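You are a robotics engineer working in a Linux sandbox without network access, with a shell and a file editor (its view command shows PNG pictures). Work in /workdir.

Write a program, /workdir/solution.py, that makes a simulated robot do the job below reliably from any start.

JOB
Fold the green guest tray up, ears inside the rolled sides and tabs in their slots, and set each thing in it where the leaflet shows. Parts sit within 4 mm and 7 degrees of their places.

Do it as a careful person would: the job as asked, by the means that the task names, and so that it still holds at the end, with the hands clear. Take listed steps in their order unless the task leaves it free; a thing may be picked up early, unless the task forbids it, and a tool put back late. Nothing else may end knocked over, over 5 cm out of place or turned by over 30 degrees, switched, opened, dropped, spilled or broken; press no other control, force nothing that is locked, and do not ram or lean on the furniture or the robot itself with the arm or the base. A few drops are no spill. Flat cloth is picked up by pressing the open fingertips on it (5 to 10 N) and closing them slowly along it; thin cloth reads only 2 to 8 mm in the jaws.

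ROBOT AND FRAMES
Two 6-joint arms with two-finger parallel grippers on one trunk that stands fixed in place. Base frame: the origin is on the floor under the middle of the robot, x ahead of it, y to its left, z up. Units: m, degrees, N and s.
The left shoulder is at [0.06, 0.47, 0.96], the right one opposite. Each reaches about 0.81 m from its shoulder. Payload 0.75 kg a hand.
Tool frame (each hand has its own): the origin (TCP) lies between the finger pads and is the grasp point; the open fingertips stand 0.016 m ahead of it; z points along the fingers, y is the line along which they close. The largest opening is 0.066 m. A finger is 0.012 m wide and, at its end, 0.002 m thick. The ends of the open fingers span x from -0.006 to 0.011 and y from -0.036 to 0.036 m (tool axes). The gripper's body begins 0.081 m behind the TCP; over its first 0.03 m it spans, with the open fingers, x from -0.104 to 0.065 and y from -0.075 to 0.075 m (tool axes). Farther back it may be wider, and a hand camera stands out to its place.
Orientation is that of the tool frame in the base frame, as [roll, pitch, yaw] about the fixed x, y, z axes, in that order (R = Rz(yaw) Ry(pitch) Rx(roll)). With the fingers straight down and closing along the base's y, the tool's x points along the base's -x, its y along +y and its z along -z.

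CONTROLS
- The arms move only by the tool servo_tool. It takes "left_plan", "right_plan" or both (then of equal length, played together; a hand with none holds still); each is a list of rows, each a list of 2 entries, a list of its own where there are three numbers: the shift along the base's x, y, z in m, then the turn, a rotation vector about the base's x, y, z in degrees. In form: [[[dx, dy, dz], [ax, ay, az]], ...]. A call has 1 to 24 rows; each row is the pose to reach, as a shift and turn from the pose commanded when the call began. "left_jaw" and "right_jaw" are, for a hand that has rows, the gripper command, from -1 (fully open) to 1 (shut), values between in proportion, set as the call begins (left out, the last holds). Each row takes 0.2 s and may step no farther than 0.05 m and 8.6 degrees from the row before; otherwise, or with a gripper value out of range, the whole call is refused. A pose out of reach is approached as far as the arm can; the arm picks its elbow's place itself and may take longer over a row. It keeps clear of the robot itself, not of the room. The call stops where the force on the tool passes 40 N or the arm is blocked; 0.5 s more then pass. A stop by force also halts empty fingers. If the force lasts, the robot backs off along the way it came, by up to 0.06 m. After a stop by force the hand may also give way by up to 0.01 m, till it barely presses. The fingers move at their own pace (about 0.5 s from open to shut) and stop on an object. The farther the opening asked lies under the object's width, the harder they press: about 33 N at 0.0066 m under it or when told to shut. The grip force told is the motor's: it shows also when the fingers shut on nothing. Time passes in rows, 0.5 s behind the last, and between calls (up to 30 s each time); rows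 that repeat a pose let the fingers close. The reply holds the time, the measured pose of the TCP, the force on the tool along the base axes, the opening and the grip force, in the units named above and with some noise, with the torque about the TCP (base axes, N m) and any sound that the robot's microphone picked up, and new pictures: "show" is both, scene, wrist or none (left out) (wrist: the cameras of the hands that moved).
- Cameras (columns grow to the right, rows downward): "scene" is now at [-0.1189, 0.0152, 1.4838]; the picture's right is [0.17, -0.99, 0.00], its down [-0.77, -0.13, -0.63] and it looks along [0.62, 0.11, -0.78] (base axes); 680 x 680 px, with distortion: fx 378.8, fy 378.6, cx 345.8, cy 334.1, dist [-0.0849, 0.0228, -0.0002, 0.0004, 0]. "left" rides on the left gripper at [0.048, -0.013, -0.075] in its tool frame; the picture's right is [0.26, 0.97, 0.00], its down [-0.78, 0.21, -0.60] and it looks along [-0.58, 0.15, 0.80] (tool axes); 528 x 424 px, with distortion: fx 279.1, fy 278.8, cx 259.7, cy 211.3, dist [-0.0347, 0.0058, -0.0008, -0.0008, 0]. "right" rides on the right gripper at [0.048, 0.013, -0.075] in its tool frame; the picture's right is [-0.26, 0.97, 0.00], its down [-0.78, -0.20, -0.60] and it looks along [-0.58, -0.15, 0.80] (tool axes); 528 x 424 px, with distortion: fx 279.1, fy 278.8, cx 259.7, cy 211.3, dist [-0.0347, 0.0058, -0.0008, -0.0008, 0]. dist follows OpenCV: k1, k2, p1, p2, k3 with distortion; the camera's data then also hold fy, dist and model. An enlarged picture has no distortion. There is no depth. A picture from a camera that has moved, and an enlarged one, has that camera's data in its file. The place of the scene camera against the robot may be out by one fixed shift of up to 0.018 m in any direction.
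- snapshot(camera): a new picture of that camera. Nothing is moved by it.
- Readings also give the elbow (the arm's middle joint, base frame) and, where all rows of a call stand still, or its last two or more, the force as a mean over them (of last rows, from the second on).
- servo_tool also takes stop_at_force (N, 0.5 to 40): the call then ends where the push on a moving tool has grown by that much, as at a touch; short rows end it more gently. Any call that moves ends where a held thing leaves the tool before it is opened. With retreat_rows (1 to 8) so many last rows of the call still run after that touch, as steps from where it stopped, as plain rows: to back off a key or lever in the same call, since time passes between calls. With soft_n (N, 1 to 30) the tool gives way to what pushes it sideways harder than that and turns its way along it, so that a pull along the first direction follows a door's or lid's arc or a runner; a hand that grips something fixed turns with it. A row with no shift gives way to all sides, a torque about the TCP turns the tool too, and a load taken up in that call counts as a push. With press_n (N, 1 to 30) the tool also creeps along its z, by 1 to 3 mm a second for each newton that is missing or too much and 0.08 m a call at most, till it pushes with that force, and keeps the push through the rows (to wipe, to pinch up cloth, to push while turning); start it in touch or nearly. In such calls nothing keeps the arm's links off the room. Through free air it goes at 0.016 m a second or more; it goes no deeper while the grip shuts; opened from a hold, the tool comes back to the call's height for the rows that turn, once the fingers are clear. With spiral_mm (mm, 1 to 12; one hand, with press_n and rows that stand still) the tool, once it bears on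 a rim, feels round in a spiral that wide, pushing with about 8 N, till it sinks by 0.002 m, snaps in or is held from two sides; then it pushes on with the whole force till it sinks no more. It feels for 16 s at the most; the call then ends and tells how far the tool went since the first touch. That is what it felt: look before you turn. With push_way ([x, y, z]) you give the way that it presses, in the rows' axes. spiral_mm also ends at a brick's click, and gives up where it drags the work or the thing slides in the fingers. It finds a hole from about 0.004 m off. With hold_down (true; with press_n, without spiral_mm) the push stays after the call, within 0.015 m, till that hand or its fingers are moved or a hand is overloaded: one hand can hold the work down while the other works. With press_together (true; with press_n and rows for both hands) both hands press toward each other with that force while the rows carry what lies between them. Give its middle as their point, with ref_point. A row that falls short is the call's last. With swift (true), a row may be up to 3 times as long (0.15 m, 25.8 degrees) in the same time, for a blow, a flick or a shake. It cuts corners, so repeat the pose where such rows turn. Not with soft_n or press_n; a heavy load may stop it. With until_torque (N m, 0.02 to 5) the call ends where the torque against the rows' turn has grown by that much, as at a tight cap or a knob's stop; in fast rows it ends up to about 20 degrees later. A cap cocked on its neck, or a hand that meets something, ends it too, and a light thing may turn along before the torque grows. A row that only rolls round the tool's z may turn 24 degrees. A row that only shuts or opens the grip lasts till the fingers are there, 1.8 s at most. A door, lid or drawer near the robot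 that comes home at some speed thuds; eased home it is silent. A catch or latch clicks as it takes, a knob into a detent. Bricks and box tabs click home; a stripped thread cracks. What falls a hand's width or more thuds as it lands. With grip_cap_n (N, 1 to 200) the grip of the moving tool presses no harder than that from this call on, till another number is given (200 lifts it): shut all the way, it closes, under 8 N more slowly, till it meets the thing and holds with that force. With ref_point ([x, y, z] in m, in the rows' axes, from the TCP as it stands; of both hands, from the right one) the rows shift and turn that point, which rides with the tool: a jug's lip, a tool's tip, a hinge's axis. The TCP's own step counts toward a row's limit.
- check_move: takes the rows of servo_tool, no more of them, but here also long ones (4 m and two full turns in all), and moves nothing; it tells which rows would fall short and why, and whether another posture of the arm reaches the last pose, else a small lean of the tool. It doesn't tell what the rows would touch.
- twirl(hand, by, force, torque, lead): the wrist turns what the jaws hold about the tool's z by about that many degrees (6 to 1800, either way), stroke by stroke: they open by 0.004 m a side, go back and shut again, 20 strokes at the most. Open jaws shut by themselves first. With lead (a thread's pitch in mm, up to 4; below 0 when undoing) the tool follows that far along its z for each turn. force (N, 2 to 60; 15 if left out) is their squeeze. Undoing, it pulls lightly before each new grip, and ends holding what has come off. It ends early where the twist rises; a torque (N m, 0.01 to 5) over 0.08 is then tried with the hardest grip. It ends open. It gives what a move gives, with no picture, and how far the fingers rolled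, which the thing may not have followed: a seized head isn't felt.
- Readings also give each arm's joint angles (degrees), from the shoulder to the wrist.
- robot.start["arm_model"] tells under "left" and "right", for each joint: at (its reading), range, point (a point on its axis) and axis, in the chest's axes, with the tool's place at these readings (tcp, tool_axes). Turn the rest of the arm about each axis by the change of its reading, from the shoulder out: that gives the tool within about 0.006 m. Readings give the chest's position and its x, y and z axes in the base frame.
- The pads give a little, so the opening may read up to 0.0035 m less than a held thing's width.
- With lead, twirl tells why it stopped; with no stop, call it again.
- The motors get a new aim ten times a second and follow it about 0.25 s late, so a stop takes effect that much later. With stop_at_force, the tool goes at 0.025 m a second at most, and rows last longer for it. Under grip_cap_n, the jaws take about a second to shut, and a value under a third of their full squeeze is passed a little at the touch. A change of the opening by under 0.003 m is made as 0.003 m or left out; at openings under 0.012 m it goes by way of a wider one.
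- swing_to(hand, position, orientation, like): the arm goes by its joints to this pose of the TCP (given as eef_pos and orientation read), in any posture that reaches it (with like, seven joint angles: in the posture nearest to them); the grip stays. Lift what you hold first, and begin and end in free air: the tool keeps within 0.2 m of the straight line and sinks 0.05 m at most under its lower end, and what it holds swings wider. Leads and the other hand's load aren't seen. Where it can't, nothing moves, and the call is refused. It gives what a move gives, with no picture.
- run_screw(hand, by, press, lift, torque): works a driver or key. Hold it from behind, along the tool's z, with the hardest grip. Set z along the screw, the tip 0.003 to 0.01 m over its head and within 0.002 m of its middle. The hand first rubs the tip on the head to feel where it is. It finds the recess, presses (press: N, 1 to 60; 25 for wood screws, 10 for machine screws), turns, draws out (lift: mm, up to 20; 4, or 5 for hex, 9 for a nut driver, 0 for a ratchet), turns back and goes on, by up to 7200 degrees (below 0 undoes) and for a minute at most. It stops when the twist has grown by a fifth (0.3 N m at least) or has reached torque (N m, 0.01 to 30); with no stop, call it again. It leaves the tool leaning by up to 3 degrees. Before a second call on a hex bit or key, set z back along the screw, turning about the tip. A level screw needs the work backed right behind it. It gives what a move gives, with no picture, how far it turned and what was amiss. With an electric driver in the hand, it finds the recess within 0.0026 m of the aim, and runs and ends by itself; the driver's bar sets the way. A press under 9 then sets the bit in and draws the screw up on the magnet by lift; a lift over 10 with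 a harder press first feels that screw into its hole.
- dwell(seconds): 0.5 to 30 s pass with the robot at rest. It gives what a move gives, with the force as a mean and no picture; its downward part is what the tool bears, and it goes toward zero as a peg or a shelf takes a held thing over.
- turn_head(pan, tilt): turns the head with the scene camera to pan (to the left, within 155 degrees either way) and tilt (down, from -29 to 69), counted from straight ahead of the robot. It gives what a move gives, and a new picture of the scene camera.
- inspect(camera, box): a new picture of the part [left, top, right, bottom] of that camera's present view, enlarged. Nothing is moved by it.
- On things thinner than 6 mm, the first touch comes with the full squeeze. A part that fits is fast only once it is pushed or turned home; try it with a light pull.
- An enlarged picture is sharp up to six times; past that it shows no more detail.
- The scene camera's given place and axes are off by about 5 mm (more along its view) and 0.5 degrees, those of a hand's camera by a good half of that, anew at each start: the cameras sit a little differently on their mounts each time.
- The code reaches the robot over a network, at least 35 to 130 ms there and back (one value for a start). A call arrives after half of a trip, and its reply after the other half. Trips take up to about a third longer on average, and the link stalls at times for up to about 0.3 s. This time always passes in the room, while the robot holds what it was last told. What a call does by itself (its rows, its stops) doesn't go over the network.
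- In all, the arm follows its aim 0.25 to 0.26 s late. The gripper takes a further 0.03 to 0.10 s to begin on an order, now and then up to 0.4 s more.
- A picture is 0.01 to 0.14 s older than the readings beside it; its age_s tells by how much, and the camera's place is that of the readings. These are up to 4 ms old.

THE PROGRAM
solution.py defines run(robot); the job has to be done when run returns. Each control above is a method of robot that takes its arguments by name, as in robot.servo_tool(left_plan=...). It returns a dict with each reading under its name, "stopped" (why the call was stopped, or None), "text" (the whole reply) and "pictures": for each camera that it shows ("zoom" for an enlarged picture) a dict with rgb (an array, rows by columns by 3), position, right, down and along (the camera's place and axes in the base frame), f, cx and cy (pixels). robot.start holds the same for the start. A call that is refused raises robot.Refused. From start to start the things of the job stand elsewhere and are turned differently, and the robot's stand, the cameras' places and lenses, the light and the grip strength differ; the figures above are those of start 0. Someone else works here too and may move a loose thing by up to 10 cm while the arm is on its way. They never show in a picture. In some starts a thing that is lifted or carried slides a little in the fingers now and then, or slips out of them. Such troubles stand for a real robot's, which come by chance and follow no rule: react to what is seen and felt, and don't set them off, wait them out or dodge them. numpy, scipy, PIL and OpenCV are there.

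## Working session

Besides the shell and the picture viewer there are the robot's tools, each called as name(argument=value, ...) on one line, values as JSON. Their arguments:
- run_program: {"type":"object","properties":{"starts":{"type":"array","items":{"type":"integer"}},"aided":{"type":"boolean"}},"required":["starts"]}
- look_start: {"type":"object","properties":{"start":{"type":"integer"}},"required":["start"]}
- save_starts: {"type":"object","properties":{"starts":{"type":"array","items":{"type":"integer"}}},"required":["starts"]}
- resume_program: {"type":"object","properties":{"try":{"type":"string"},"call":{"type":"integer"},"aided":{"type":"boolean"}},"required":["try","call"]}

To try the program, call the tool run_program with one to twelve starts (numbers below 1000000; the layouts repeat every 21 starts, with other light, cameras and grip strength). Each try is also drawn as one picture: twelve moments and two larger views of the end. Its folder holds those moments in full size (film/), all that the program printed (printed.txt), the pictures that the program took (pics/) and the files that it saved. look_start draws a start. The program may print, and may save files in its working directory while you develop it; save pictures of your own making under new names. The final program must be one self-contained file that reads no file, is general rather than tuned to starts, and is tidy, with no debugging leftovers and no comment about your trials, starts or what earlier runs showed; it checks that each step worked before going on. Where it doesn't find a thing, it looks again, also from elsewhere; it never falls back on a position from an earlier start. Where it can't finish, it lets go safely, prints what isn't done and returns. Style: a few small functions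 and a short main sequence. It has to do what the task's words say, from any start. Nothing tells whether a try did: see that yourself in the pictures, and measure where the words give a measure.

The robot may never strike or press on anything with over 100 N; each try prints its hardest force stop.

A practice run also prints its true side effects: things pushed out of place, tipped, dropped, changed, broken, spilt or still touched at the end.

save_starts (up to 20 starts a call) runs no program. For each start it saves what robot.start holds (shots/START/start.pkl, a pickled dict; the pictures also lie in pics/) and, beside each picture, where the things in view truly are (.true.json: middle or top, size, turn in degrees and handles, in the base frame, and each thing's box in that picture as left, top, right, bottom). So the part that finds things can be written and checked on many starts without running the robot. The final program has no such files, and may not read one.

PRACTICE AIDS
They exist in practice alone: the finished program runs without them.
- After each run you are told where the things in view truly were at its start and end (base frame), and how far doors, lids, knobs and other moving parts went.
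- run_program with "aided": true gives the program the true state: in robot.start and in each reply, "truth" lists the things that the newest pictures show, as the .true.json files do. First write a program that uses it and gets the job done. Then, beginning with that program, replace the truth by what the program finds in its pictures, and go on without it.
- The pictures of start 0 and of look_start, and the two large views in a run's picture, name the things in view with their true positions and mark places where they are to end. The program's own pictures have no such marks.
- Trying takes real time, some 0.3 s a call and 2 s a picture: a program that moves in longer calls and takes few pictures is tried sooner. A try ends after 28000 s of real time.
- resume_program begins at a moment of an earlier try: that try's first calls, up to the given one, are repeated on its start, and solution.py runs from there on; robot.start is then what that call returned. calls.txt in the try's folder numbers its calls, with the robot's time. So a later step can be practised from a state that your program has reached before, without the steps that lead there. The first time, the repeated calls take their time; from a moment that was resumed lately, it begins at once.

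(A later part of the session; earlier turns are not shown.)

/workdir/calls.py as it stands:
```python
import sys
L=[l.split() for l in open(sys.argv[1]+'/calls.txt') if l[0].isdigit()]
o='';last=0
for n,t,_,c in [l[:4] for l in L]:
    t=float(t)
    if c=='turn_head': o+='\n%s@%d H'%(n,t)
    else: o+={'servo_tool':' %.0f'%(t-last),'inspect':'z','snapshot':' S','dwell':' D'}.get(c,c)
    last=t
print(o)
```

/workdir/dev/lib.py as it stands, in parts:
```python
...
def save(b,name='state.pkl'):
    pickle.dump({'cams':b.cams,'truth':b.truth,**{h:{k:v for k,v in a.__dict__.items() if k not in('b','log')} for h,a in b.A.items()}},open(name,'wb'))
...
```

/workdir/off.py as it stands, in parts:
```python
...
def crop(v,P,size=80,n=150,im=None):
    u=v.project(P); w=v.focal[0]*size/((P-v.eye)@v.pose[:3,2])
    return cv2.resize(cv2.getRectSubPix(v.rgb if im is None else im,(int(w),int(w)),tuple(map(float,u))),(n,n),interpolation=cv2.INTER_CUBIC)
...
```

```bash
cd /workdir && sed -n 1155,1255p solution.py; sed -n 1400,1660p solution.py
```

```text
@dataclass
class Move:
    room: float
    side: int
    steps: list


@dataclass
class Bench:
    """What is known of the workplace."""
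    rig: Rig
    tray: Tray
    things: list
    edge: float                 # x of the table's front edge
    board: float                # y at which the next workplace begins
    leaflet: np.ndarray
    right_end: float            # y down to which the table is known to reach
    place: np.ndarray = None    # where the tray is folded
    missed: frozenset = frozenset()     # pairs of a hand and what its camera has just failed to see

    def fixtures(self):
        leaning = frame(axes=turn(Y, 21))
        return [Box((-400, -700, -200), (175, 700, 90)), Box((0, -210, 0), (150, 210, 320), self.leaflet @ leaning),
                Box((0, 55, 0), (5, 600, 340), frame([self.edge + 270, self.board, 0]) @ leaning),
                Box((self.edge + 8, self.board, -50), (self.edge + 400, self.board + 700, 10)),
                Box((self.edge + 90, self.board + 6, 0), (self.edge + 300, self.board + 700, 47)),
                Box((self.edge + 40, self.board + 18, 0), (self.edge + 400, self.board + 700, 35)),
                Box((self.edge + 395, -900, -50), (self.edge + 600, 900, 900))]

    def obstacles(self, but=None, padding=0):
        return self.fixtures() + [box for thing in self.things if thing is not but for box in boxes_of(thing, padding)]

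    def table(self):
        return Box((self.edge, -900, -50), (900, 900, 0))

    def on_table(self, point):
        """Whether a thing could stand at a point."""
        behind, along, _ = apply(inverse(self.leaflet), point)
        return 0 < point[0] - self.edge < 400 and point[1] < self.board + 10 and (behind < -5 or abs(along) > 215)

    def panels(self, padding):
        return [Box(panel.corners.min(0) - padding * Z, panel.corners.max(0) + padding * Z,
                    self.tray.pose @ self.tray.placed(name)) for name, panel in PANELS.items()]

    def sides(self):
        """Both sides, that on which the tray lies first."""
        return (LEFT, RIGHT) if self.tray.pose[1, 3] > 0 else (RIGHT, LEFT)

    def hand(self, side):
        return self.rig.hands[side == RIGHT]

    def choose(self, side, options, beside=()):
        """The move for one hand that has room. Moves are lists of steps in the tray's frame."""
        pose, touchable = self.tray.pose, self.panels(1) + [self.table()]
        obstacles = self.obstacles(padding=-TOO_TIGHT) + [OtherHand(step.moved(pose)) for step in beside]
        steps, room = roomiest(options, lambda steps: margin(side, moved(steps, pose), obstacles, touchable), SNUG)
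        return Move(room, side, steps)

    def choose_hand(self, options):
        """The move that has room, among the options of either hand."""
        return roomiest((self.choose(side, options(side)) for side in self.sides()), lambda move: move.room, SNUG)[0]

    def choose_pair(self, holds, works, sides):
        """A hold for one hand and a move beside it for the other, which is on one of the sides."""
        def pairs():
            for side in sides:
                for steps in holds(-side):
                    hold = self.choose(-side, [steps])
                    yield hold, self.choose(side, works(side), steps[-1:]) if hold.room > TOO_TIGHT else hold

        pair, room = roomiest(pairs(), lambda pair: min(move.room for move in pair), SNUG)
        if room <= TOO_TIGHT:
            raise Setback("there is no room for the hands")
        return pair

    def make(self, move):
        """Go to the start of a move, check on the tray from there and make the move."""
        if move.room <= TOO_TIGHT:
            raise Setback("there is no room for the hand")
        self.rig.travel(self.hand(move.side), move.steps[0].moved(self.tray.pose))
        check_tray(self, self.hand(move.side))
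        self.go(move.side, move.steps)

    def make_hold(self, hold):
        """Make a move that ends with the tray pressed down or with a long wall kept upright."""
        self.make(hold)
        if hold.steps[-1].holding:
            self.tray.angles = self.tray.angles | {("wall", np.sign(hold.steps[-1].pose[0, 3])): 90}

    def make_pair(self, holds, works, sides):
        hold, work = self.choose_pair(holds, works, sides)
        self.make_hold(hold)
        self.make(work)
        self.go(hold.side, let_go(hold.steps[-1]))

    def go(self, side, steps):
        self.rig.follow(self.hand(side), moved(steps, self.tray.pose))


def boxes_of(thing, padding):
    return thing.pose @ inverse(before)


# ---------------------------------------------------------------- folding moves
# A move is worked out at a site: x points outward from a crease, y along it, z up.

SET_TIME = 8.0              # a crease that is held bent this long springs back less
WALL_TORQUE = 125.0         # N mm at which the crease of a long wall gives


def wall_site(face, side):
    return mirror(face, side) @ frame([HALF_WIDTH, 0, CARD / 2])


def end_site(side):
    return mirror(1, side) @ flat_pose(0, HALF_LENGTH, 90, CARD / 2)


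def arc(angle, radius, along=0.0):
    return np.array([radius * cos(angle), along, radius * sin(angle)])


def tilted(tilt, lean):
    """Axes of a hand that closes across a crease, its body tilted outward and leaning along it."""
    return turn(Y, tilt) @ turn(X, -lean) @ np.array([Y, X, -Z]).T


def touching(point, axes, jaws, spot=(3, 0, 0), **how):
    """Step that brings a spot of the hand to a point."""
    return Step(frame(point - axes @ spot, axes), jaws, **how)


def backed(step, distance, **how):
    return replace(step, pose=step.pose @ frame(-distance * Z), **how)


def raised(step, height, **how):
    return replace(step, pose=frame(height * Z) @ step.pose, **how)


def moved(steps, pose):
    return [step.moved(pose) for step in steps]


def hold_down(side, x, y, lean, force, tilt=0, jaws=0):
    """Press the fingertips on the card."""
    down = touching([x, y, CARD], tilted(tilt, lean), jaws, (8, 0, 0))
    steps = [raised(down, 90), raised(down, 7, exact=True),
             replace(down, force=-3 * Z, pace=3), replace(down, force=-force * Z)]
    return moved(steps, mirror(1, side))


def let_go(step):
    """Take the hand off what it presses on or pinches."""
    eased = replace(step, force=ZERO, holding=False, exact=False)
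    if step.holding:
        return [eased, replace(eased, jaws=30), backed(eased, 70, jaws=30)]
    return [eased, raised(eased, 90)]


def pinch(angle, along, lean):
    """Take a long wall between the fingers."""
    there = touching(arc(angle, 22, along), tilted(90 - angle, lean), 30)
    shut = replace(there, jaws=0, holding=True)
    return [backed(there, 70), backed(there, 25, exact=True), replace(there, exact=True), shut, shut]


def sweep_wall(start, along, tilt, lean):
    """Lift a long wall by its edge with the outer finger and bend it far over, so that it stays up."""
    axes = tilted(tilt, lean)
    depth = min(12, WIDEST * sin(tilt) - 3.5)

    def at(angle, point, **how):
        return touching(point, axes, WIDEST, (3, WIDEST / 2, np.interp(angle, [50, 75], [-depth, 0])), **how)

    edge, off = arc(start, WALL, along), (6 + depth * sin(tilt)) * X
    steps = [at(0, edge + off + 75 * Z), at(0, edge + off + 20 * Z, exact=True), at(0, edge + off, exact=True)]
    for angle in (4, 10, 20, 30, 40, 50, 60, 75, 90, 105, 120, 132, 143):
        radius, early = np.interp(angle, [45, 75], [WALL, 32]), np.interp(angle, [30, 60], [1, 0])
        spring = WALL_TORQUE * min((angle - start) / (0.75 * start + 12), 1) / radius
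        if angle > start + 3:
            steps.append(at(angle, arc(angle, radius, along), force=arc(angle + 90, spring) - 1.2 * early * X, pace=5))
    steps[-1].wait = SET_TIME
    steps += [at(90, arc(angle, 32, along), pace=10) for angle in (120, 100, 80, 60, 50)]
    return steps + [at(90, np.array([35, along, 75]))]


def comb_ear(angle, lean):
    """Comb the ear of an upright wall inward with the inner finger, and bend it on against the wall."""
    def at(inward, beyond, jaws, height=18, **how):
        return touching([-inward, EAR_CREASE + beyond, height], tilted(6, lean), jaws, **how)

    splay = max(-EAR_LENGTH * sin(angle) - 15, 0)       # the finger has to come down outside the ear's tip
    return [at(-48 - splay / 2, 30, 46 - splay, 90), at(-48 - splay / 2, 30, 46 - splay, exact=True),
            at(-15, 30, 46, pace=6), at(1, 19, 46, pace=6), at(8, 0, 46, pace=6),
            at(15, -10, 36, pace=4), at(15, -24, 36, pace=4), at(11, -24, 24), at(5, -24, 12),
            at(7, -20, 22), at(7, -20, 22, 90, pace=10)]


def keep_upright(wall, along, lean):
    """Hold the tray by a long wall and keep that wall upright."""
    steps = pinch(wall, along, lean)
    for angle in np.linspace(wall, 90, 4):
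        steps.append(touching(arc(angle, 22, along), tilted(90 - angle, lean), 0, force=-7 * Z, holding=True))
    return steps


def astride(outward, height, jaws, **how):
    """Step with a finger on either side of an end wall."""
    return touching([outward, 0, height], tilted(0, 0), jaws, pace=3, **how)


def roll_flap(outer, inner, tilt):
    """Stand an end flap up with the inner finger and roll it over and down, given the slopes of its two panels."""
    def at(point, tilt, jaws=42, depth=0, pace=6, **how):
        return touching(point, tilted(tilt, 0), jaws, (3, -jaws / 2 - depth / 2, -depth), pace=pace, **how)

    if inner < 100:
        start, first = (outer + inner) / 2, 90
        steps = [at(arc(start, END_FLAP) + 9 * X, tilt, 0, 12, 20, exact=True)]
        for part in np.linspace(0, 1, 9):
            angle, late = start + part * (80 - start), max(2 * part - 1, 0)
            steps.append(at(arc(angle, END_FLAP - 11 * late), tilt, 42 * late, 12 * (1 - late),
                            force=arc(angle + 120, 1 - late / 2)))
    else:   # it has been rolled before and has sprung back: the outer finger brings the outer panel up
        first = 180
        steps = [at(arc(outer, 44) + arc(min(inner, 170) - 30, 32), tilt, pace=20, exact=True),
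                 at([44 * cos(outer) - 26, 0, 49], tilt), at([-34, 0, 49], tilt, force=-X)]
    for angle in range(first, 211, 15):
        steps.append(at([-2, 0, 44] + arc(angle, 27), tilt * max(0, 170 - angle) / 80, force=arc(angle + 90, 1)))
    return [raised(steps[0], 50, exact=False)] + steps + [astride(-5, 22, 36), astride(-6, 11, 32)]


def press_home():
    """Pinch a rolled end together and let the fingers slide down it, which draws its tabs into their slots."""
    sliding = astride(-2.5, 6, 0, force=-12 * Z, squeeze=8)
    return [astride(-4, 11, 22), astride(-2.5, 11, 0), raised(sliding, 5), sliding, sliding,
            astride(-2.5, 6, 0), astride(-3, 8, 26)]


# ---------------------------------------------------------------- folding steps

LEANS = (25, 18, 32, 10, 39)
OVERHANG = 10.0             # how far the front wall has to stick out over the table's edge to be lifted
SLIP = 1.3                  # the fingertips slip on the card, so they have to go this much farther


def slide(bench, goal):
    """Drag the flat blank to a pose under the fingertips."""
    def stroke(side, lean):
        press = hold_down(side, 0, 20, lean, 5, jaws=WIDEST)
        drag = replace(press[-1].moved(frame(SLIP * way)), force=2.3 * unit(way) - 5 * Z, pace=7)
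        return press + [replace(press[-1], force=drag.force), drag, drag] + let_go(drag)

    way = apply(inverse(bench.tray.pose), goal[:3, 3])
    bench.make(bench.choose_hand(lambda side: (stroke(side, lean) for lean in (15, 25, 5, 35))))
    bench.tray.pose = goal


def shift(bench, goal):
    """Take the tray by a long wall that stands, and move it to a pose."""
    def moving(side, face, along, lean):
        grip = moved(pinch(bench.tray.angles["wall", face], along, lean), wall_site(face, side))
        path = [grip[-1].moved(flat_pose(*way[:2, 3] * part, yaw_of(way) * part, 2.5)) for part in np.linspace(0, 1, 8)]
        down = raised(path[-1], -2.5, exact=True)
        return grip + [replace(step, pace=8) for step in path] + [down] + let_go(down)

    way = inverse(bench.tray.pose) @ goal
    faces = [face for face in (FRONT, BACK) if bench.tray.angles["wall", face] > STANDING]
    options = list(product(faces, (0, 40), (10, 0, 20, 30, -10)))
    bench.make(bench.choose_hand(lambda side: (moving(side, *option) for option in options)))
    bench.tray.pose = goal


def fold_wall(bench, face):
    """Hold the base down and fold a long wall up, from a point of its edge that a fingertip gets under."""
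    def holds(side):
        for along, lean in product((50, 70, 85), (32, 25, 39)):
            yield hold_down(side, face * (4 - jaws / 2), along, lean, 14, jaws=jaws)

    def sweeps(side):
        site = wall_site(face, side)
        for tilt, along, lean in product((19, 14, 9), (0, 20, 45), LEANS):
            if start > CREASED or apply(bench.tray.pose @ site, arc(0, WALL, along))[0] < bench.edge - 4:
                yield moved(sweep_wall(start, along, tilt, lean), site)

    start, jaws = bench.tray.angles["wall", face], 26 if bench.tray.angles["wall", -face] > STANDING else 48
    bench.make_pair(holds, sweeps, bench.sides())


def crease_back_wall(bench):
    """Tip the tray up against its back wall, which then stands off the table enough for a fingertip."""
    def tipping(side, along, lean):
        grip = moved(pinch(bench.tray.angles["wall", FRONT], along, lean), wall_site(FRONT, side))
        crease, tip, axes = np.array([HALF_WIDTH, 0, CARD / 2]), grip[-1].pose[:3, 3], grip[-1].pose[:3, :3]
        angles = np.r_[2:56:2, 55, 51:14:-3]
        path = [frame(apply(swing(crease, Y, angle), tip), turn(Y, max(angle - 8, 0)) @ axes) for angle in angles]
        return grip + [replace(grip[-1], pose=pose, wait=SET_TIME * (angle == 55)) for pose, angle in zip(path, angles)]

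    hold, tip = bench.choose_pair(
        lambda side: (hold_down(side, 76, along, lean, 7, tilt)
                      for tilt, along, lean in product((20, 15), (50, 70), LEANS)),
        lambda side: (tipping(side, *option) for option in product((40, 55), LEANS)), bench.sides())
    bench.make(hold)
    bench.make(tip)
    bench.go(hold.side, let_go(hold.steps[-1]))
    bench.go(tip.side, tip.steps[10:3:-1] + let_go(tip.steps[4]))
    bench.tray.angles = bench.tray.angles | {("wall", BACK): 23}


def wall_holds(bench, faces):
    """For either hand, the ways to keep one of these long walls upright."""
    return lambda side: (moved(keep_upright(bench.tray.angles["wall", face], along, lean), wall_site(face, side))
                         for face, along, lean in product(faces, (55, 75), (22, 14, 30, 6)))


def fold_ear(bench, face, side):
    angle, site = bench.tray.angles["ear", face, side], wall_site(face, side)
    bench.make_pair(wall_holds(bench, [face]),
                    lambda side: (moved(comb_ear(angle, lean), site) for lean in (12, 20, 4, 28)), [side])


def crease_end(bench, side):
    """Tip the tray up against an end flap, which then stands off the table."""
    def tipping(top, face, along, lean):
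        grip = moved(keep_upright(bench.tray.angles["wall", face], along, lean), wall_site(face, side))
        crease = np.array([0, HALF_LENGTH * side, CARD / 2])
        path = [replace(grip[-1].moved(frame(-75 * side * (1 - cos(angle)) * Y) @ swing(crease, X, -side * angle)),
                        force=-Z, wait=SET_TIME * (angle == top)) for angle in np.r_[2:top + 1:2, top - 3:0:-3, 0]]
        return grip + path + let_go(grip[-1])

    ways = product((70, 62, 54), (FRONT, BACK), (0, 20, 45), (0, 8, -10, 16))
    bench.make(bench.choose(side, (tipping(*way) for way in ways)))


def roll_end(bench, side):
    """Roll an end flap over the ears and press it till its tabs click."""
    angles, site = bench.tray.angles, end_site(side)
    hold, roll = bench.choose_pair(
        wall_holds(bench, sorted((FRONT, BACK), key=lambda face: angles["wall", face])),
        lambda side: (moved(roll_flap(angles["outer", side], bench.tray.rolled(side), tilt) + press_home(), site)
                      for tilt in (26, 18, 10)), [side])
    bench.make_hold(hold)
    bench.rig.clicks = 0
    bench.make(roll)
    for _ in range(2):
        if not bench.rig.clicks:
            bench.go(side, moved(press_home(), site))
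    bench.tray.pressed += (side,)
    if bench.rig.clicks:
        bench.tray.clicked |= {side}
    for move in (roll, hold):
        bench.go(move.side, let_go(move.steps[-1]))


# ---------------------------------------------------------------- carrying things

HOVER = 90.0                # how high a thing is lifted
CROSSWISE = flat_pose(0, 0, 90)
TIGHT = -4.0                # the least room for the fingers, whose model is somewhat too large
```

```bash
cd /workdir && python -c "
from PIL import Image
import glob
ims=[Image.open('runs/084_start108/film/07_846s.png').crop((220,100,400,240)).resize((720,560),Image.LANCZOS)]
for n in ('344_zoom','363_zoom'):
    im=Image.open('runs/084_start108/pics/%s.png'%n).convert('RGB'); im.thumbnail((720,560)); ims.append(im)
o=Image.new('RGB',(1440,1120))
for i,im in enumerate(ims): o.paste(im,((i%2)*720,(i//2)*560))
im=Image.open('runs/084_start108/pics/381_zoom.png').convert('RGB'); im.thumbnail((720,560)); o.paste(im,(720,560))
o.save('v108.png')
"; sed -n 1835,1977p solution.py
```

```text
MOST_STEPS, MOST_SETBACKS = 70, 20


def next_fold(tray):
    """The step of the folding that is due, with its arguments."""
    angles = tray.angles
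    if angles["wall", FRONT] > STANDING and angles["wall", BACK] <= CREASED:
        return crease_back_wall,
    for face, least in ((FRONT, STANDING), (BACK, UPRIGHT), (FRONT, UPRIGHT)):
        if angles["wall", face] < least and max(angles["ear", face, LEFT], angles["ear", face, RIGHT]) < 20:
            return fold_wall, face
    sides = [side for side in (LEFT, RIGHT) if not tray.locked(side)]
    for side, face in product(sides, (FRONT, BACK)):
        if angles["ear", face, side] < 70:
            return fold_ear, face, side
    for side in sides:
        if angles["outer", side] < 22:
            return crease_end, side
    return roll_end, sides[0]


def fold_further(bench):
    """Do one more thing toward a folded tray."""
    place = bench.place
    flat, goal = bench.tray.angles["wall", FRONT] < STANDING, route(bench, place)[1]
    x, y, _ = np.abs(goal - bench.tray.pose)[:3, 3]
    hindering = [thing for thing in bench.things if hindrance(bench, thing, thing.pose, place) > 4]
    if hindering:
        thing = max(hindering, key=lambda thing: thing.pose[0, 3])
        carry(bench, plan_aside(bench, thing, thing.pose[:3, 3], lambda spot: not hindrance(bench, thing, spot, place)))
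    elif flat and (x > 4 or y > 12):
        slide(bench, goal)
    elif not flat and not in_place(bench.tray.pose, goal, 12, 5):
        shift(bench, goal)
    else:
        step, *arguments = next_fold(bench.tray)
        step(bench, *arguments)


def place_of(thing, tray):
    return tray.pose @ flat_pose(*np.multiply(thing.place, -tray.printed), 0, CARD) @ CROSSWISE


def misplaced(bench):
    places = {thing: place_of(thing, bench.tray) for thing in bench.things}
    return [thing for thing, place in places.items()
            if not in_place(thing.turned_like(thing.pose, place), place, thing.leeway, 4)]


def set_in(bench, thing):
    """Bring a thing to its place in the tray, or first to a spot from where there is more room to do so."""
    def plan_from(pose):
        return plan_carry(bench, thing, ways_to_take(bench, thing, pose), goal)

    goal = place_of(thing, bench.tray)
    plan = plan_from(thing.pose)
    if plan.room < 1:
        detour = plan_aside(bench, thing, (thing.pose[:3, 3] + goal[:3, 3]) / 2, lambda spot: plan_from(spot).room > 3)
        plan = detour if detour.room > min(plan.room, 0) else plan
    carry(bench, plan)


def fill_further(bench):
    """Do one more thing toward a full tray. A thing that has been in its place, or adjusted, is given more leeway."""
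    wrong = misplaced(bench)
    for thing in bench.things:
        if thing not in wrong or thing is wrong[0] and bench.tray.holds(thing.pose[:3, 3]):
            thing.leeway = min(thing.leeway + 0.3, 2.7)
    set_in(bench, wrong[0])


def survey(rig):
    """Calibrate on the flat blank and take stock of the workplace."""
    rig.park_both()
    tray = Tray(np.eye(4))
    if not any(seek_tray(rig, tray, pan) for pan in (0, 30, -30)):
        raise Setback("the blank is not in view")
    rig.turn_head(0, HEAD_TILT)
    scene = rig.zoom(tray.pose[:3, 3], 480)
    if fit_pose(tray, card_sight(scene, tray, 40, gripper(scene)), (60, 40, 25, 15, 9, 6)) < MATCHING:
        raise Setback("what is in view is not the flat blank")
    calibrate(rig, tray, scene, {hand: photograph_blank(rig, tray, hand) for hand in rig.hands})
    middle = tray.pose[:3, 3]
    wide = rig.zoom(middle + 30 * X, 860)
    edge = table_edge(wide, middle)
    board, leaflet = board_edge(wide, middle, edge), leaflet_pose(wide, tray)
    bench = Bench(rig, tray, leaflet_things(), edge, board, leaflet, right_end=middle[1] - 300)
    rig.back = edge + 230
    find_things(bench)
    bench.right_end = min(thing.pose[1, 3] for thing in bench.things) - 8
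    bench.place = folding_place(bench)
    return bench


def advance(bench):
    """Take stock and do the next thing that is due; True if nothing is left to do."""
    look(bench)
    fallen = [thing for thing in bench.things if lying(thing.pose)]
    if fallen:
        stand_up(bench, fallen[0])
    elif not bench.tray.finished:
        fold_further(bench)
    elif misplaced(bench):
        fill_further(bench)
    else:
        return True
    return False


def persist(rig, step, attempts):
    """Repeat a step till it gives a result, letting go after each setback."""
    setbacks = 0
    for _ in range(attempts):
        try:
            result = step()
            if result:
                return result
        except (Setback, ValueError, rig.robot.Refused) as setback:
            print("Setback:", setback)
            rig.release()
            setbacks += 1
            if setbacks > MOST_SETBACKS:
                break
    raise GiveUp("the tries are used up")


def undone(bench):
    if not bench or not bench.tray.finished:
        return "folding and filling the tray"
    return "setting in " + ", ".join(thing.name for thing in misplaced(bench) or bench.things)


def run(robot):
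    rig, bench = Rig(robot), None
    try:
        bench = persist(rig, lambda: survey(rig), 3)
        persist(rig, lambda: advance(bench), MOST_STEPS)
        print("The tray is folded and filled.")
    except Exception as reason:
        print(f"Not done: {undone(bench)} ({reason}).")
        with suppress(Setback, robot.Refused):
            rig.release()
            rig.park_both()
```

View /workdir/v108.png

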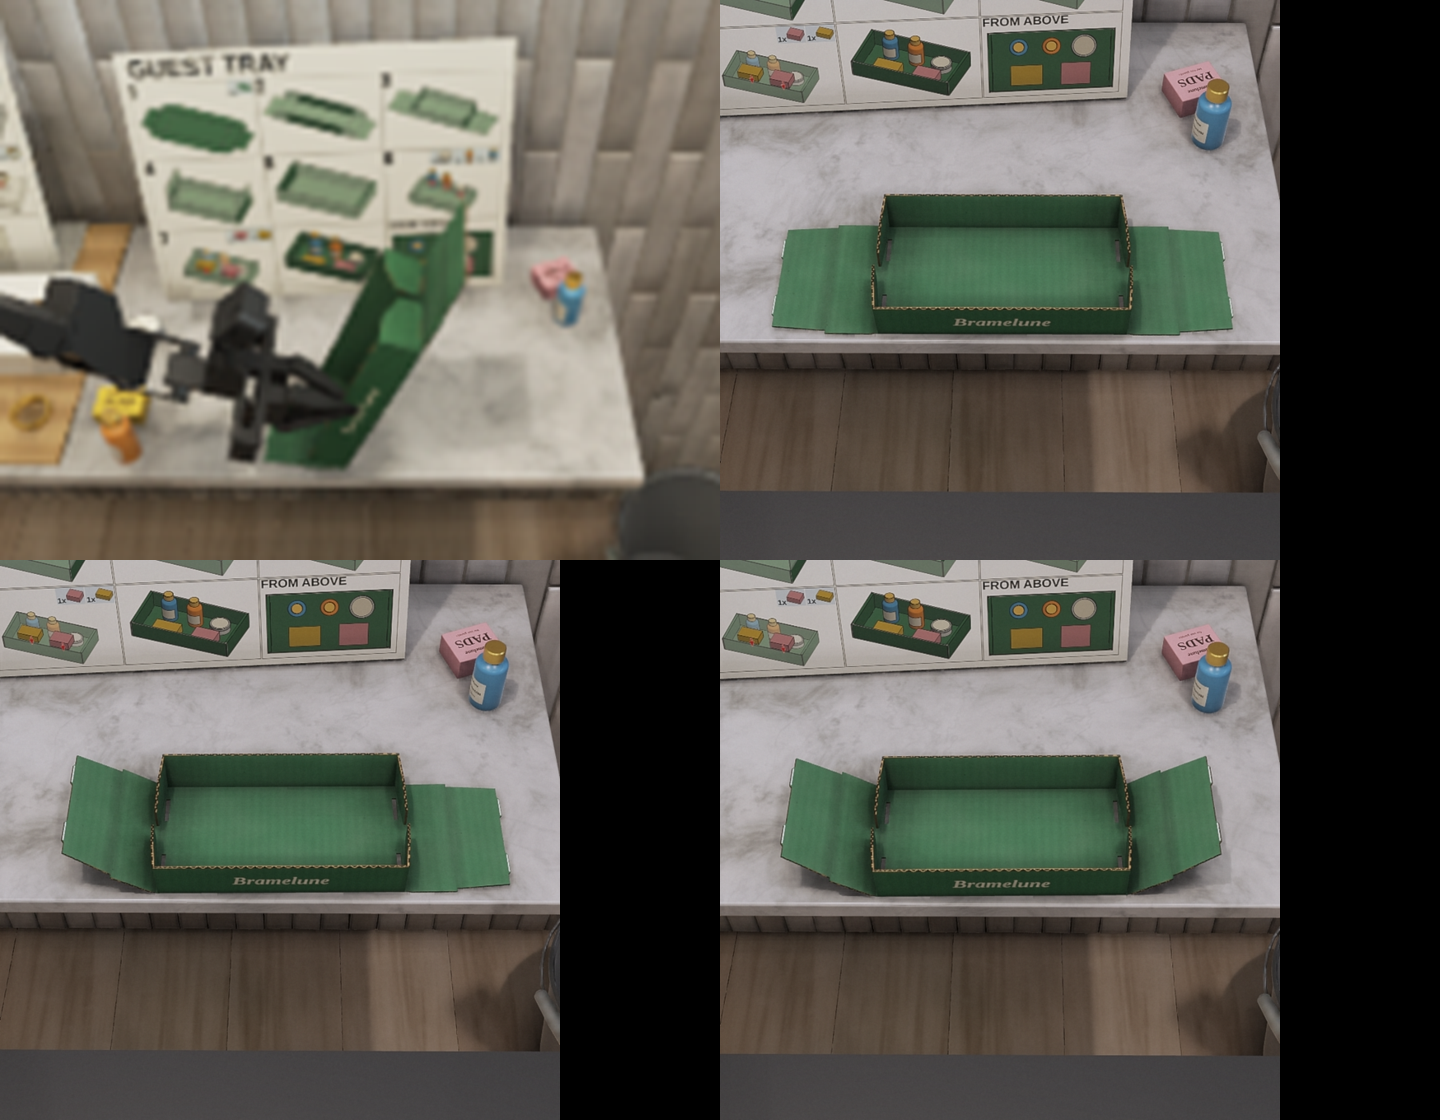

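```bash
cd /workdir && python calls.py runs/084_start108 | cut -c1-200 | tail -50; ls runs/084_start108/pics | grep png | tr '\n' ' ' | sed 's/.*455_scene/455_scene/' ; ls runs/084_start118; cat runs/084_start118/printed.txt 2>/dev/null
```

```text
 4 4
3@9 Hz
5@11 Hz 5 1 1 S 2 S 3 S 6 1 1 1 1 1 S 5 S 4 S 4 1 S 4 S 5 2 5 1 1 1 1 1 1 S 2 S 2 S 6 1 S 5 S 4 S 4 1 1 S 4 S 6 1zzz
63@148 Hzzz 16 4 3 S 2 3 1 1 1 1 3 6 1 3 1 3 1 1 3 5
87@212 Hzzz 12 S 3 1 1 6 3 5 1
100@251 Hzzz 13 S 3 2 6 S 3 1 2 1 1 5 1 D 3 3 5 5
122@320 Hzzz 13 S 3 1 1 1 1 1 2 1 4 1 1 1 1 1 2 5
144@369 Hzzz 14 S 3 1 2 5 S 3 1 1 1 2 1 1 6 2 D 3 2 2 2 5 5
171@448 Hzzz 12 S 3 2 5 S 3 1 1 1 2 1 1 1 5 D 4 3 5 4
195@520 Hzzz 14 S 3 2 1 1 2 4 S 3 1 1 4 2 1 1 3 1 2 4 5
220@586 Hzzz 13 S 3 1 1 1 1 2 1 2 4 S 3 1 1 1 4 2 1 1 3 1 2 4 5
249@656 Hzzz 13 S 3 1 2 1 1 1 1 1 2 5 S 3 1 1 4 2 1 1 3 1 2 5 5
278@727 Hzzz 14 S 3 1 2 2 5 S 3 1 1 1 4 2 1 1 3 1 2 5 5
303@796 Hzzz 13 1 S 3 2 1 5 5 D 5 1 2 6 1
321@861 Hzzz 13 1 S 3 2 6 5 D 6 1 3 6 1
338@926 Hzzz 13 S 3 1 1 2 1 1 1 1 2 4 S 3 1 1 3 1 1 1 4 2 2 1 1 2 1 1 6 2 1 2 4 5
376@1013 Hzzz 12 S 3 1 1 2 1 2 4 S 3 1 1 3 2 1 1 4 1 2 1 1 2 1 1 6 2 1 2 4 4
411@1092 Hzzz 14 2 3 1 1 S 2 3 3 5 S 3 1 3 1 1 1 1 1 3 5 4
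437@1156 Hzzz 13 4 3 1 S 2 3 1 1 1 3 5 3 S 3 1 1 1 1 1 3 1 1 1 3 5
467@1222 Hzzz 15 1 3 1 1 S 2 1 3 3 6 1
483@1263 Hzzz 15 1 3 1 1 S 2 1 1 3 1 1 1 1 3 5 2 S 3 1 1 1 1 3 1 1 1 1 3 5 1
518@1333 Hzzz 14 3 1 S 4 1 1 1 1 3 1 1 1 1 1 3 3 3 1 1 1 3 1 1 1 1 3 4
550@1398 Hzzz 13 4 3 1 1 1 1 1 S 4 1 1 3 1 1 1 1 1 1 3 3 S 3 1 1 1 3 1 3 5 3
585@1470 Hzzz 11 3 1 1 S 4 3 1 3 4 S 3 1 1 1 3 1 3 5
608@1523 Hzzz
455_scene.png 456_zoom.png 457_zoom.png 458_zoom.png 464_left.png 469_left.png 482_scene.png 483_zoom.png 484_zoom.png 485_zoom.png 490_left.png 499_left.png 513_scene.png 514_zoom.png 515_zoom.png 516_zoom.png 522_right.png 529_scene.png 530_zoom.png 531_zoom.png 532_zoom.png 538_right.png 550_right.png 565_scene.png 566_zoom.png 567_zoom.png 568_zoom.png 572_right.png 597_scene.png 598_zoom.png 599_zoom.png 600_zoom.png 609_right.png 622_right.png 632_scene.png 633_zoom.png 634_zoom.png 635_zoom.png 640_left.png 646_left.png 655_scene.png 656_zoom.png 657_zoom.png 658_zoom.png pics
printed.txt
solution.py
```

```bash
cd /workdir && python -c "
from PIL import Image,ImageDraw
ns=['514_zoom','515_zoom','522_right','530_zoom','531_zoom','538_right','566_zoom','567_zoom','657_zoom']
o=Image.new('RGB',(1500,1440))
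for i,n in enumerate(ns):
    im=Image.open('runs/084_start108/pics/%s.png'%n).convert('RGB'); im.thumbnail((500,480)); ImageDraw.Draw(im).text((4,4),n,fill='red'); o.paste(im,((i%3)*500,(i//3)*480))
o.save('v108b.png')
"
```

```text
(no output)
```

View /workdir/v108b.png

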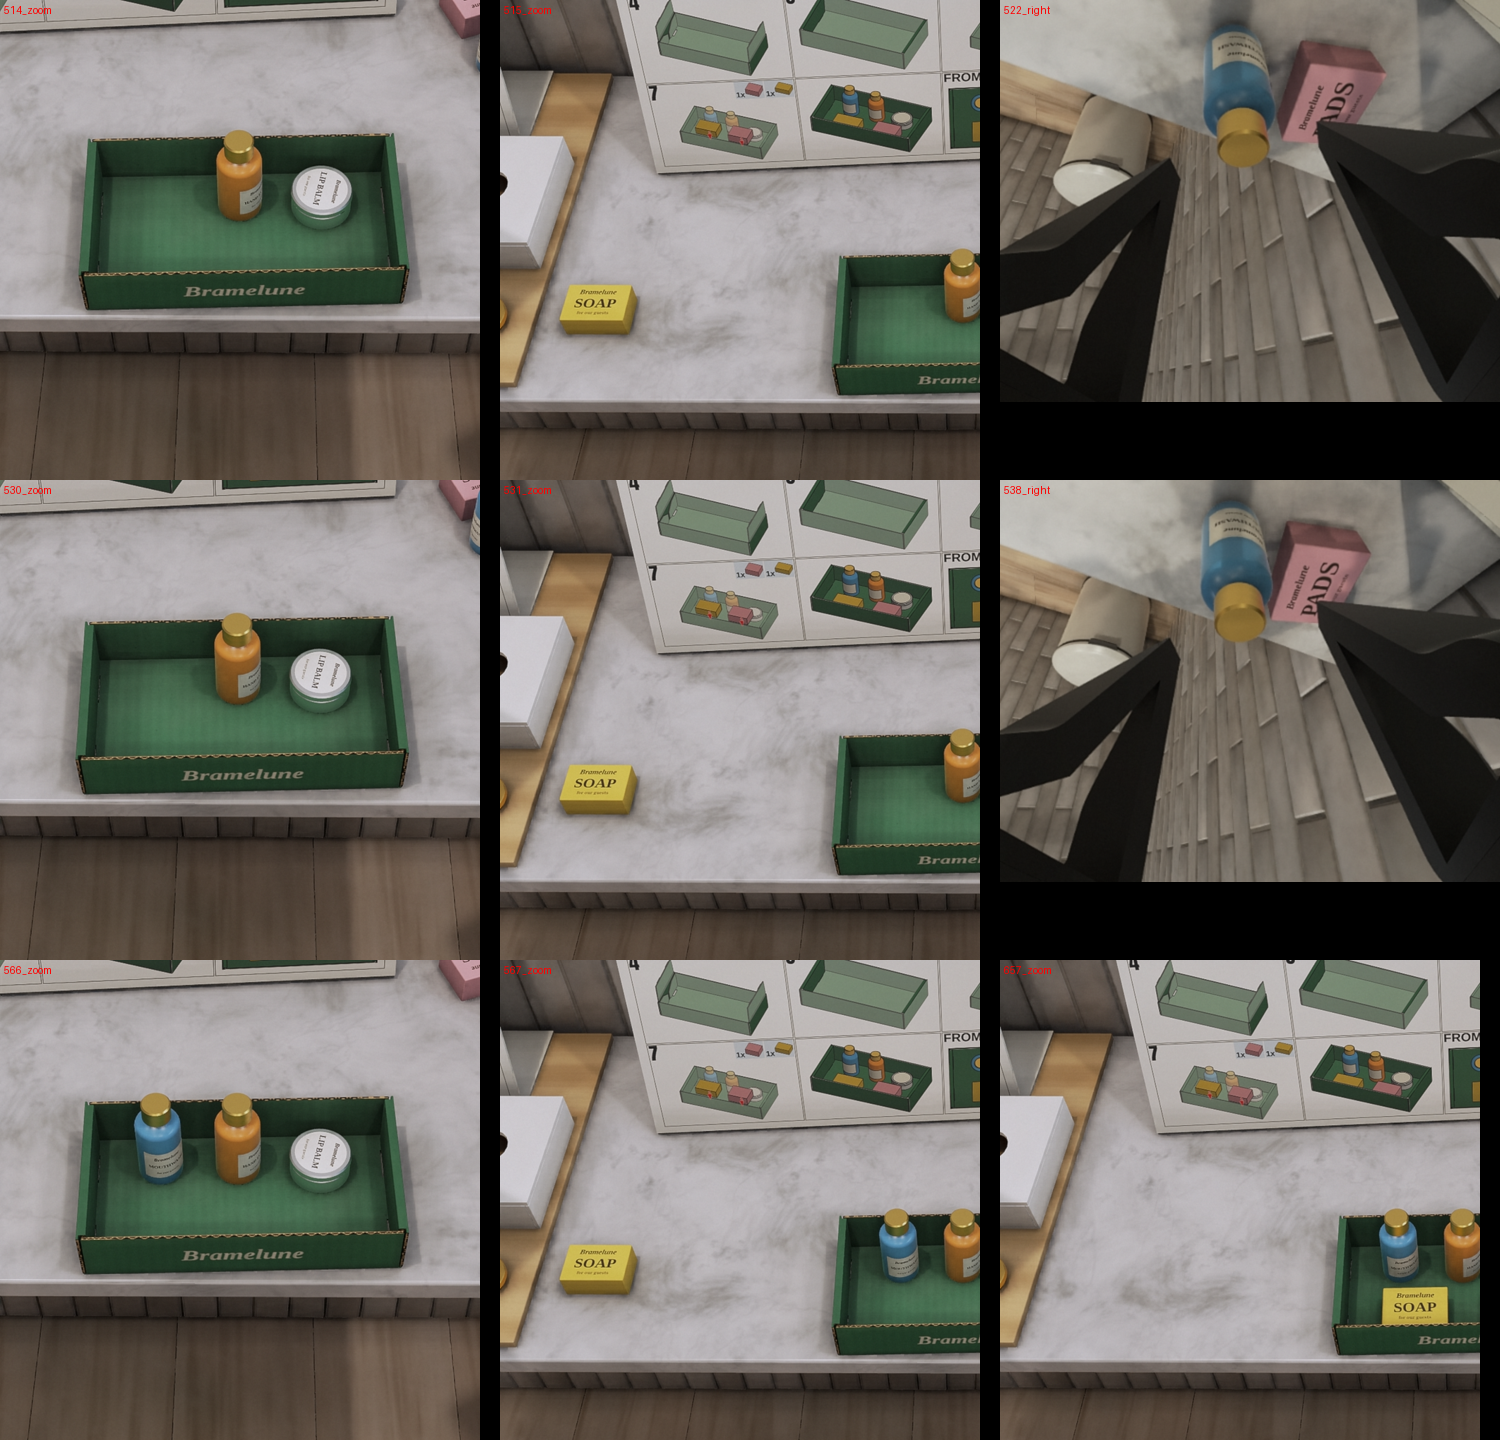

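run_program(starts=[112,114,115,119,120,121,122,123,124,139])

```text
start 112: the program ran to its end; ended at 1754 s after 758 calls; force stops 0; side effects: none; picture: runs/085_start112/film.png
truly, at the start (base frame, m): green guest tray middle [0.452, -0.073, 0.741], turned -106.0 degrees; mouthwash middle [0.544, -0.305, 0.776], turned -22.0 degrees; hand lotion middle [0.639, 0.179, 0.776], turned 81.0 degrees; guest soap middle [0.445, 0.155, 0.751], turned 37.0 degrees; cotton pad box middle [0.453, -0.351, 0.752], turned 129.0 degrees; lip balm tin middle [0.541, 0.172, 0.75], turned -62.0 degrees; green guest tray right inner wall middle [0.405, -0.24, 0.741], turned to -0.0 degrees (shut 90.0, open 0.0); green guest tray right wall top middle [0.411, -0.218, 0.741], turned to -0.0 degrees (shut 90.0, open 0.0); green guest tray right outer wall middle [0.417, -0.195, 0.741], turned to 0.0 degrees (shut 90.0, open 0.0); green guest tray right front ear middle [0.345, -0.175, 0.741], turned to 0.0 degrees (shut 90.0, open 0.0); green guest tray left front ear middle [0.415, 0.07, 0.741], turned to -0.0 degrees (shut 90.0, open 0.0); green guest tray right back ear middle [0.49, -0.216, 0.741], turned to 0.0 degrees (shut 90.0, open 0.0); green guest tray front wall middle [0.378, -0.052, 0.741], turned to -0.0 degrees (shut 90.0, open 0.0); green guest tray left outer wall middle [0.487, 0.049, 0.741], turned to 0.0 degrees (shut 90.0, open 0.0); green guest tray left wall top middle [0.494, 0.071, 0.741], turned to -0.0 degrees (shut 90.0, open 0.0); green guest tray left inner wall middle [0.5, 0.093, 0.741], turned to -0.0 degrees (shut 90.0, open 0.0)
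truly, at the end (base frame, m): green guest tray middle [0.417, -0.057, 0.741], turned -90.0 degrees; mouthwash middle [0.445, -0.003, 0.778], turned 142.0 degrees; hand lotion middle [0.444, -0.058, 0.778], turned 75.0 degrees; guest soap middle [0.392, -0.016, 0.753], turned 90.0 degrees; cotton pad box middle [0.392, -0.099, 0.754], turned 90.0 degrees; lip balm tin middle [0.442, -0.112, 0.752], turned 147.0 degrees; large flush button middle [0.422, 0.415, 0.761], turned -90.0 degrees; small flush button middle [0.422, 0.342, 0.761], turned -90.0 degrees; small trim ring middle [0.422, 0.269, 0.754], turned -90.0 degrees; back plate middle [0.522, 0.565, 0.769], turned -90.0 degrees; cover plate middle [0.546, 0.331, 0.767], turned -90.0 degrees; flush plate board middle [0.552, 0.555, 0.749], turned -90.0 degrees; green guest tray right wall top middle [0.416, -0.161, 0.783], turned to 89.0 degrees (shut 90.0, open 0.0); green guest tray right outer wall middle [0.416, -0.164, 0.762], turned to 89.4 degrees (shut 90.0, open 0.0); green guest tray right inner wall middle [0.416, -0.159, 0.763], turned to 91.4 degrees (shut 90.0, open 0.0); green guest tray right back ear middle [0.449, -0.161, 0.761], turned to 89.5 degrees (shut 90.0, open 0.0)
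truly, parts that move: green guest tray right inner wall turns from 90 (shut) to 0 (open) degrees: -0 at the start, -0 to 108.6 on the way, 91.4 at the end; green guest tray right wall top turns from 90 (shut) to 0 (open) degrees: -0 at the start, -0 to 101.6 on the way, 89 at the end; green guest tray right outer wall turns from 90 (shut) to 0 (open) degrees: 0 at the start, 0 to 89.8 on the way, 89.4 at the end; green guest tray right front ear turns from 90 (shut) to 0 (open) degrees: 0 at the start, -28.4 to 163.1 on the way, 89.5 at the end; green guest tray left front ear turns from 90 (shut) to 0 (open) degrees: -0 at the start, -28.4 to 164.3 on the way, 89.5 at the end; green guest tray right back ear turns from 90 (shut) to 0 (open) degrees: 0 at the start, -26.4 to 170.7 on the way, 89.5 at the end; green guest tray front wall turns from 90 (shut) to 0 (open) degrees: -0 at the start, -0 to 149.7 on the way, 89.7 at the end; green guest tray left outer wall turns from 90 (shut) to 0 (open) degrees: 0 at the start, 0 to 90.6 on the way, 89.3 at the end
Setback: stopped in row 10 (left hand): the held thing left the tool; the commanded pose is now the measured one
The tray is folded and filled.

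start 114: the program ran to its end; ended at 1684 s after 721 calls; force stops 0; side effects: none; picture: runs/085_start114/film.png
truly, at the start (base frame, m): green guest tray middle [0.44, 0.057, 0.741], turned -100.0 degrees; mouthwash middle [0.344, -0.151, 0.776], turned -65.0 degrees; hand lotion middle [0.402, 0.296, 0.776], turned 113.0 degrees; guest soap middle [0.619, 0.327, 0.751], turned -55.0 degrees; cotton pad box middle [0.412, -0.194, 0.752], turned 180.0 degrees; lip balm tin middle [0.515, 0.322, 0.75], turned -91.0 degrees; green guest tray right front ear middle [0.345, -0.056, 0.741], turned to 0.0 degrees (shut 90.0, open 0.0); green guest tray right inner wall middle [0.412, -0.114, 0.741], turned to -0.0 degrees (shut 90.0, open 0.0); green guest tray right wall top middle [0.416, -0.091, 0.741], turned to -0.0 degrees (shut 90.0, open 0.0); green guest tray right outer wall middle [0.419, -0.068, 0.741], turned to 0.0 degrees (shut 90.0, open 0.0); green guest tray right back ear middle [0.494, -0.081, 0.741], turned to 0.0 degrees (shut 90.0, open 0.0); green guest tray front wall middle [0.364, 0.07, 0.741], turned to -0.0 degrees (shut 90.0, open 0.0); green guest tray left front ear middle [0.387, 0.195, 0.741], turned to -0.0 degrees (shut 90.0, open 0.0); green guest tray back wall middle [0.517, 0.044, 0.741], turned to -0.0 degrees (shut 90.0, open 0.0); guest tray leaflet middle [0.632, 0.055, 0.888], turned -90.0 degrees; green guest tray left outer wall middle [0.461, 0.182, 0.741], turned to 0.0 degrees (shut 90.0, open 0.0)
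truly, at the end (base frame, m): green guest tray middle [0.385, 0.043, 0.741], turned -90.0 degrees; mouthwash middle [0.413, 0.097, 0.778], turned 84.0 degrees; hand lotion middle [0.413, 0.042, 0.778], turned 127.0 degrees; guest soap middle [0.36, 0.084, 0.753], turned -90.0 degrees; cotton pad box middle [0.36, -0.001, 0.754], turned 89.0 degrees; lip balm tin middle [0.41, -0.014, 0.752], turned 14.0 degrees; small flush button middle [0.372, 0.492, 0.761], turned -90.0 degrees; small trim ring middle [0.372, 0.419, 0.754], turned -90.0 degrees; large flush button middle [0.372, 0.565, 0.761], turned -90.0 degrees; cover plate middle [0.496, 0.481, 0.767], turned -90.0 degrees; green guest tray left wall top middle [0.385, 0.146, 0.783], turned to 88.8 degrees (shut 90.0, open 0.0); green guest tray left outer wall middle [0.385, 0.149, 0.762], turned to 89.4 degrees (shut 90.0, open 0.0); back plate middle [0.472, 0.715, 0.769], turned -90.0 degrees; green guest tray left inner wall middle [0.385, 0.144, 0.763], turned to 91.0 degrees (shut 90.0, open 0.0); flush plate leaflet middle [0.634, 0.645, 0.897], turned -90.0 degrees; flush plate board middle [0.502, 0.705, 0.749], turned -90.0 degrees
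truly, parts that move: green guest tray right front ear turns from 90 (shut) to 0 (open) degrees: 0 at the start, -24.8 to 163.7 on the way, 89.5 at the end; green guest tray right inner wall turns from 90 (shut) to 0 (open) degrees: -0 at the start, -0 to 107.3 on the way, 90.9 at the end; green guest tray right wall top turns from 90 (shut) to 0 (open) degrees: -0 at the start, -0 to 99.7 on the way, 89.5 at the end; green guest tray right outer wall turns from 90 (shut) to 0 (open) degrees: 0 at the start, 0 to 89.7 on the way, 89.4 at the end; green guest tray right back ear turns from 90 (shut) to 0 (open) degrees: 0 at the start, -49.8 to 167.5 on the way, 89.5 at the end; green guest tray front wall turns from 90 (shut) to 0 (open) degrees: -0 at the start, -0 to 147.5 on the way, 89.4 at the end; green guest tray left front ear turns from 90 (shut) to 0 (open) degrees: -0 at the start, -24.8 to 164.9 on the way, 89.5 at the end; green guest tray back wall turns from 90 (shut) to 0 (open) degrees: -0 at the start, -0 to 154.7 on the way, 90.2 at the end
The tray is folded and filled.

start 115: the program ran to its end; ended at 1408 s after 584 calls; force stops 0; side effects: none; picture: runs/085_start115/film.png
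truly, at the start (base frame, m): green guest tray middle [0.485, 0.009, 0.741], turned -66.0 degrees; mouthwash middle [0.537, -0.22, 0.776], turned 176.0 degrees; hand lotion middle [0.71, 0.264, 0.776], turned -88.0 degrees; guest soap middle [0.623, 0.284, 0.751], turned 167.0 degrees; cotton pad box middle [0.427, -0.216, 0.752], turned 108.0 degrees; lip balm tin middle [0.548, 0.26, 0.75], turned -78.0 degrees; green guest tray front wall middle [0.415, -0.023, 0.741], turned to -0.0 degrees (shut 90.0, open 0.0); green guest tray right front ear middle [0.468, -0.138, 0.741], turned to 0.0 degrees (shut 90.0, open 0.0); green guest tray left front ear middle [0.365, 0.095, 0.741], turned to -0.0 degrees (shut 90.0, open 0.0); green guest tray left inner wall middle [0.415, 0.167, 0.741], turned to -0.0 degrees (shut 90.0, open 0.0); green guest tray left wall top middle [0.424, 0.146, 0.741], turned to -0.0 degrees (shut 90.0, open 0.0); green guest tray left outer wall middle [0.434, 0.125, 0.741], turned to 0.0 degrees (shut 90.0, open 0.0); green guest tray right outer wall middle [0.537, -0.107, 0.741], turned to 0.0 degrees (shut 90.0, open 0.0); green guest tray right wall top middle [0.546, -0.129, 0.741], turned to -0.0 degrees (shut 90.0, open 0.0); green guest tray left back ear middle [0.503, 0.156, 0.741], turned to 0.0 degrees (shut 90.0, open 0.0); green guest tray right inner wall middle [0.555, -0.15, 0.741], turned to -0.0 degrees (shut 90.0, open 0.0)
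truly, at the end (base frame, m): green guest tray middle [0.413, 0.023, 0.741], turned -87.0 degrees; mouthwash middle [0.438, 0.08, 0.778], turned -27.0 degrees; hand lotion middle [0.442, 0.025, 0.778], turned -83.0 degrees; guest soap middle [0.623, 0.284, 0.751], turned 167.0 degrees; cotton pad box middle [0.39, -0.02, 0.754], turned 93.0 degrees; lip balm tin middle [0.442, -0.029, 0.752], turned 34.0 degrees; small flush button middle [0.422, 0.442, 0.761], turned -90.0 degrees; large flush button middle [0.422, 0.515, 0.761], turned -90.0 degrees; small trim ring middle [0.422, 0.369, 0.754], turned -90.0 degrees; cover plate middle [0.546, 0.431, 0.767], turned -90.0 degrees; back plate middle [0.522, 0.665, 0.769], turned -90.0 degrees; flush plate board middle [0.552, 0.655, 0.749], turned -90.0 degrees; green guest tray left wall top middle [0.407, 0.126, 0.783], turned to 90.6 degrees (shut 90.0, open 0.0); flush plate leaflet middle [0.684, 0.595, 0.897], turned -90.0 degrees; green guest tray left inner wall middle [0.407, 0.124, 0.762], turned to 89.3 degrees (shut 90.0, open 0.0); green guest tray right wall top middle [0.419, -0.081, 0.783], turned to 90.2 degrees (shut 90.0, open 0.0)
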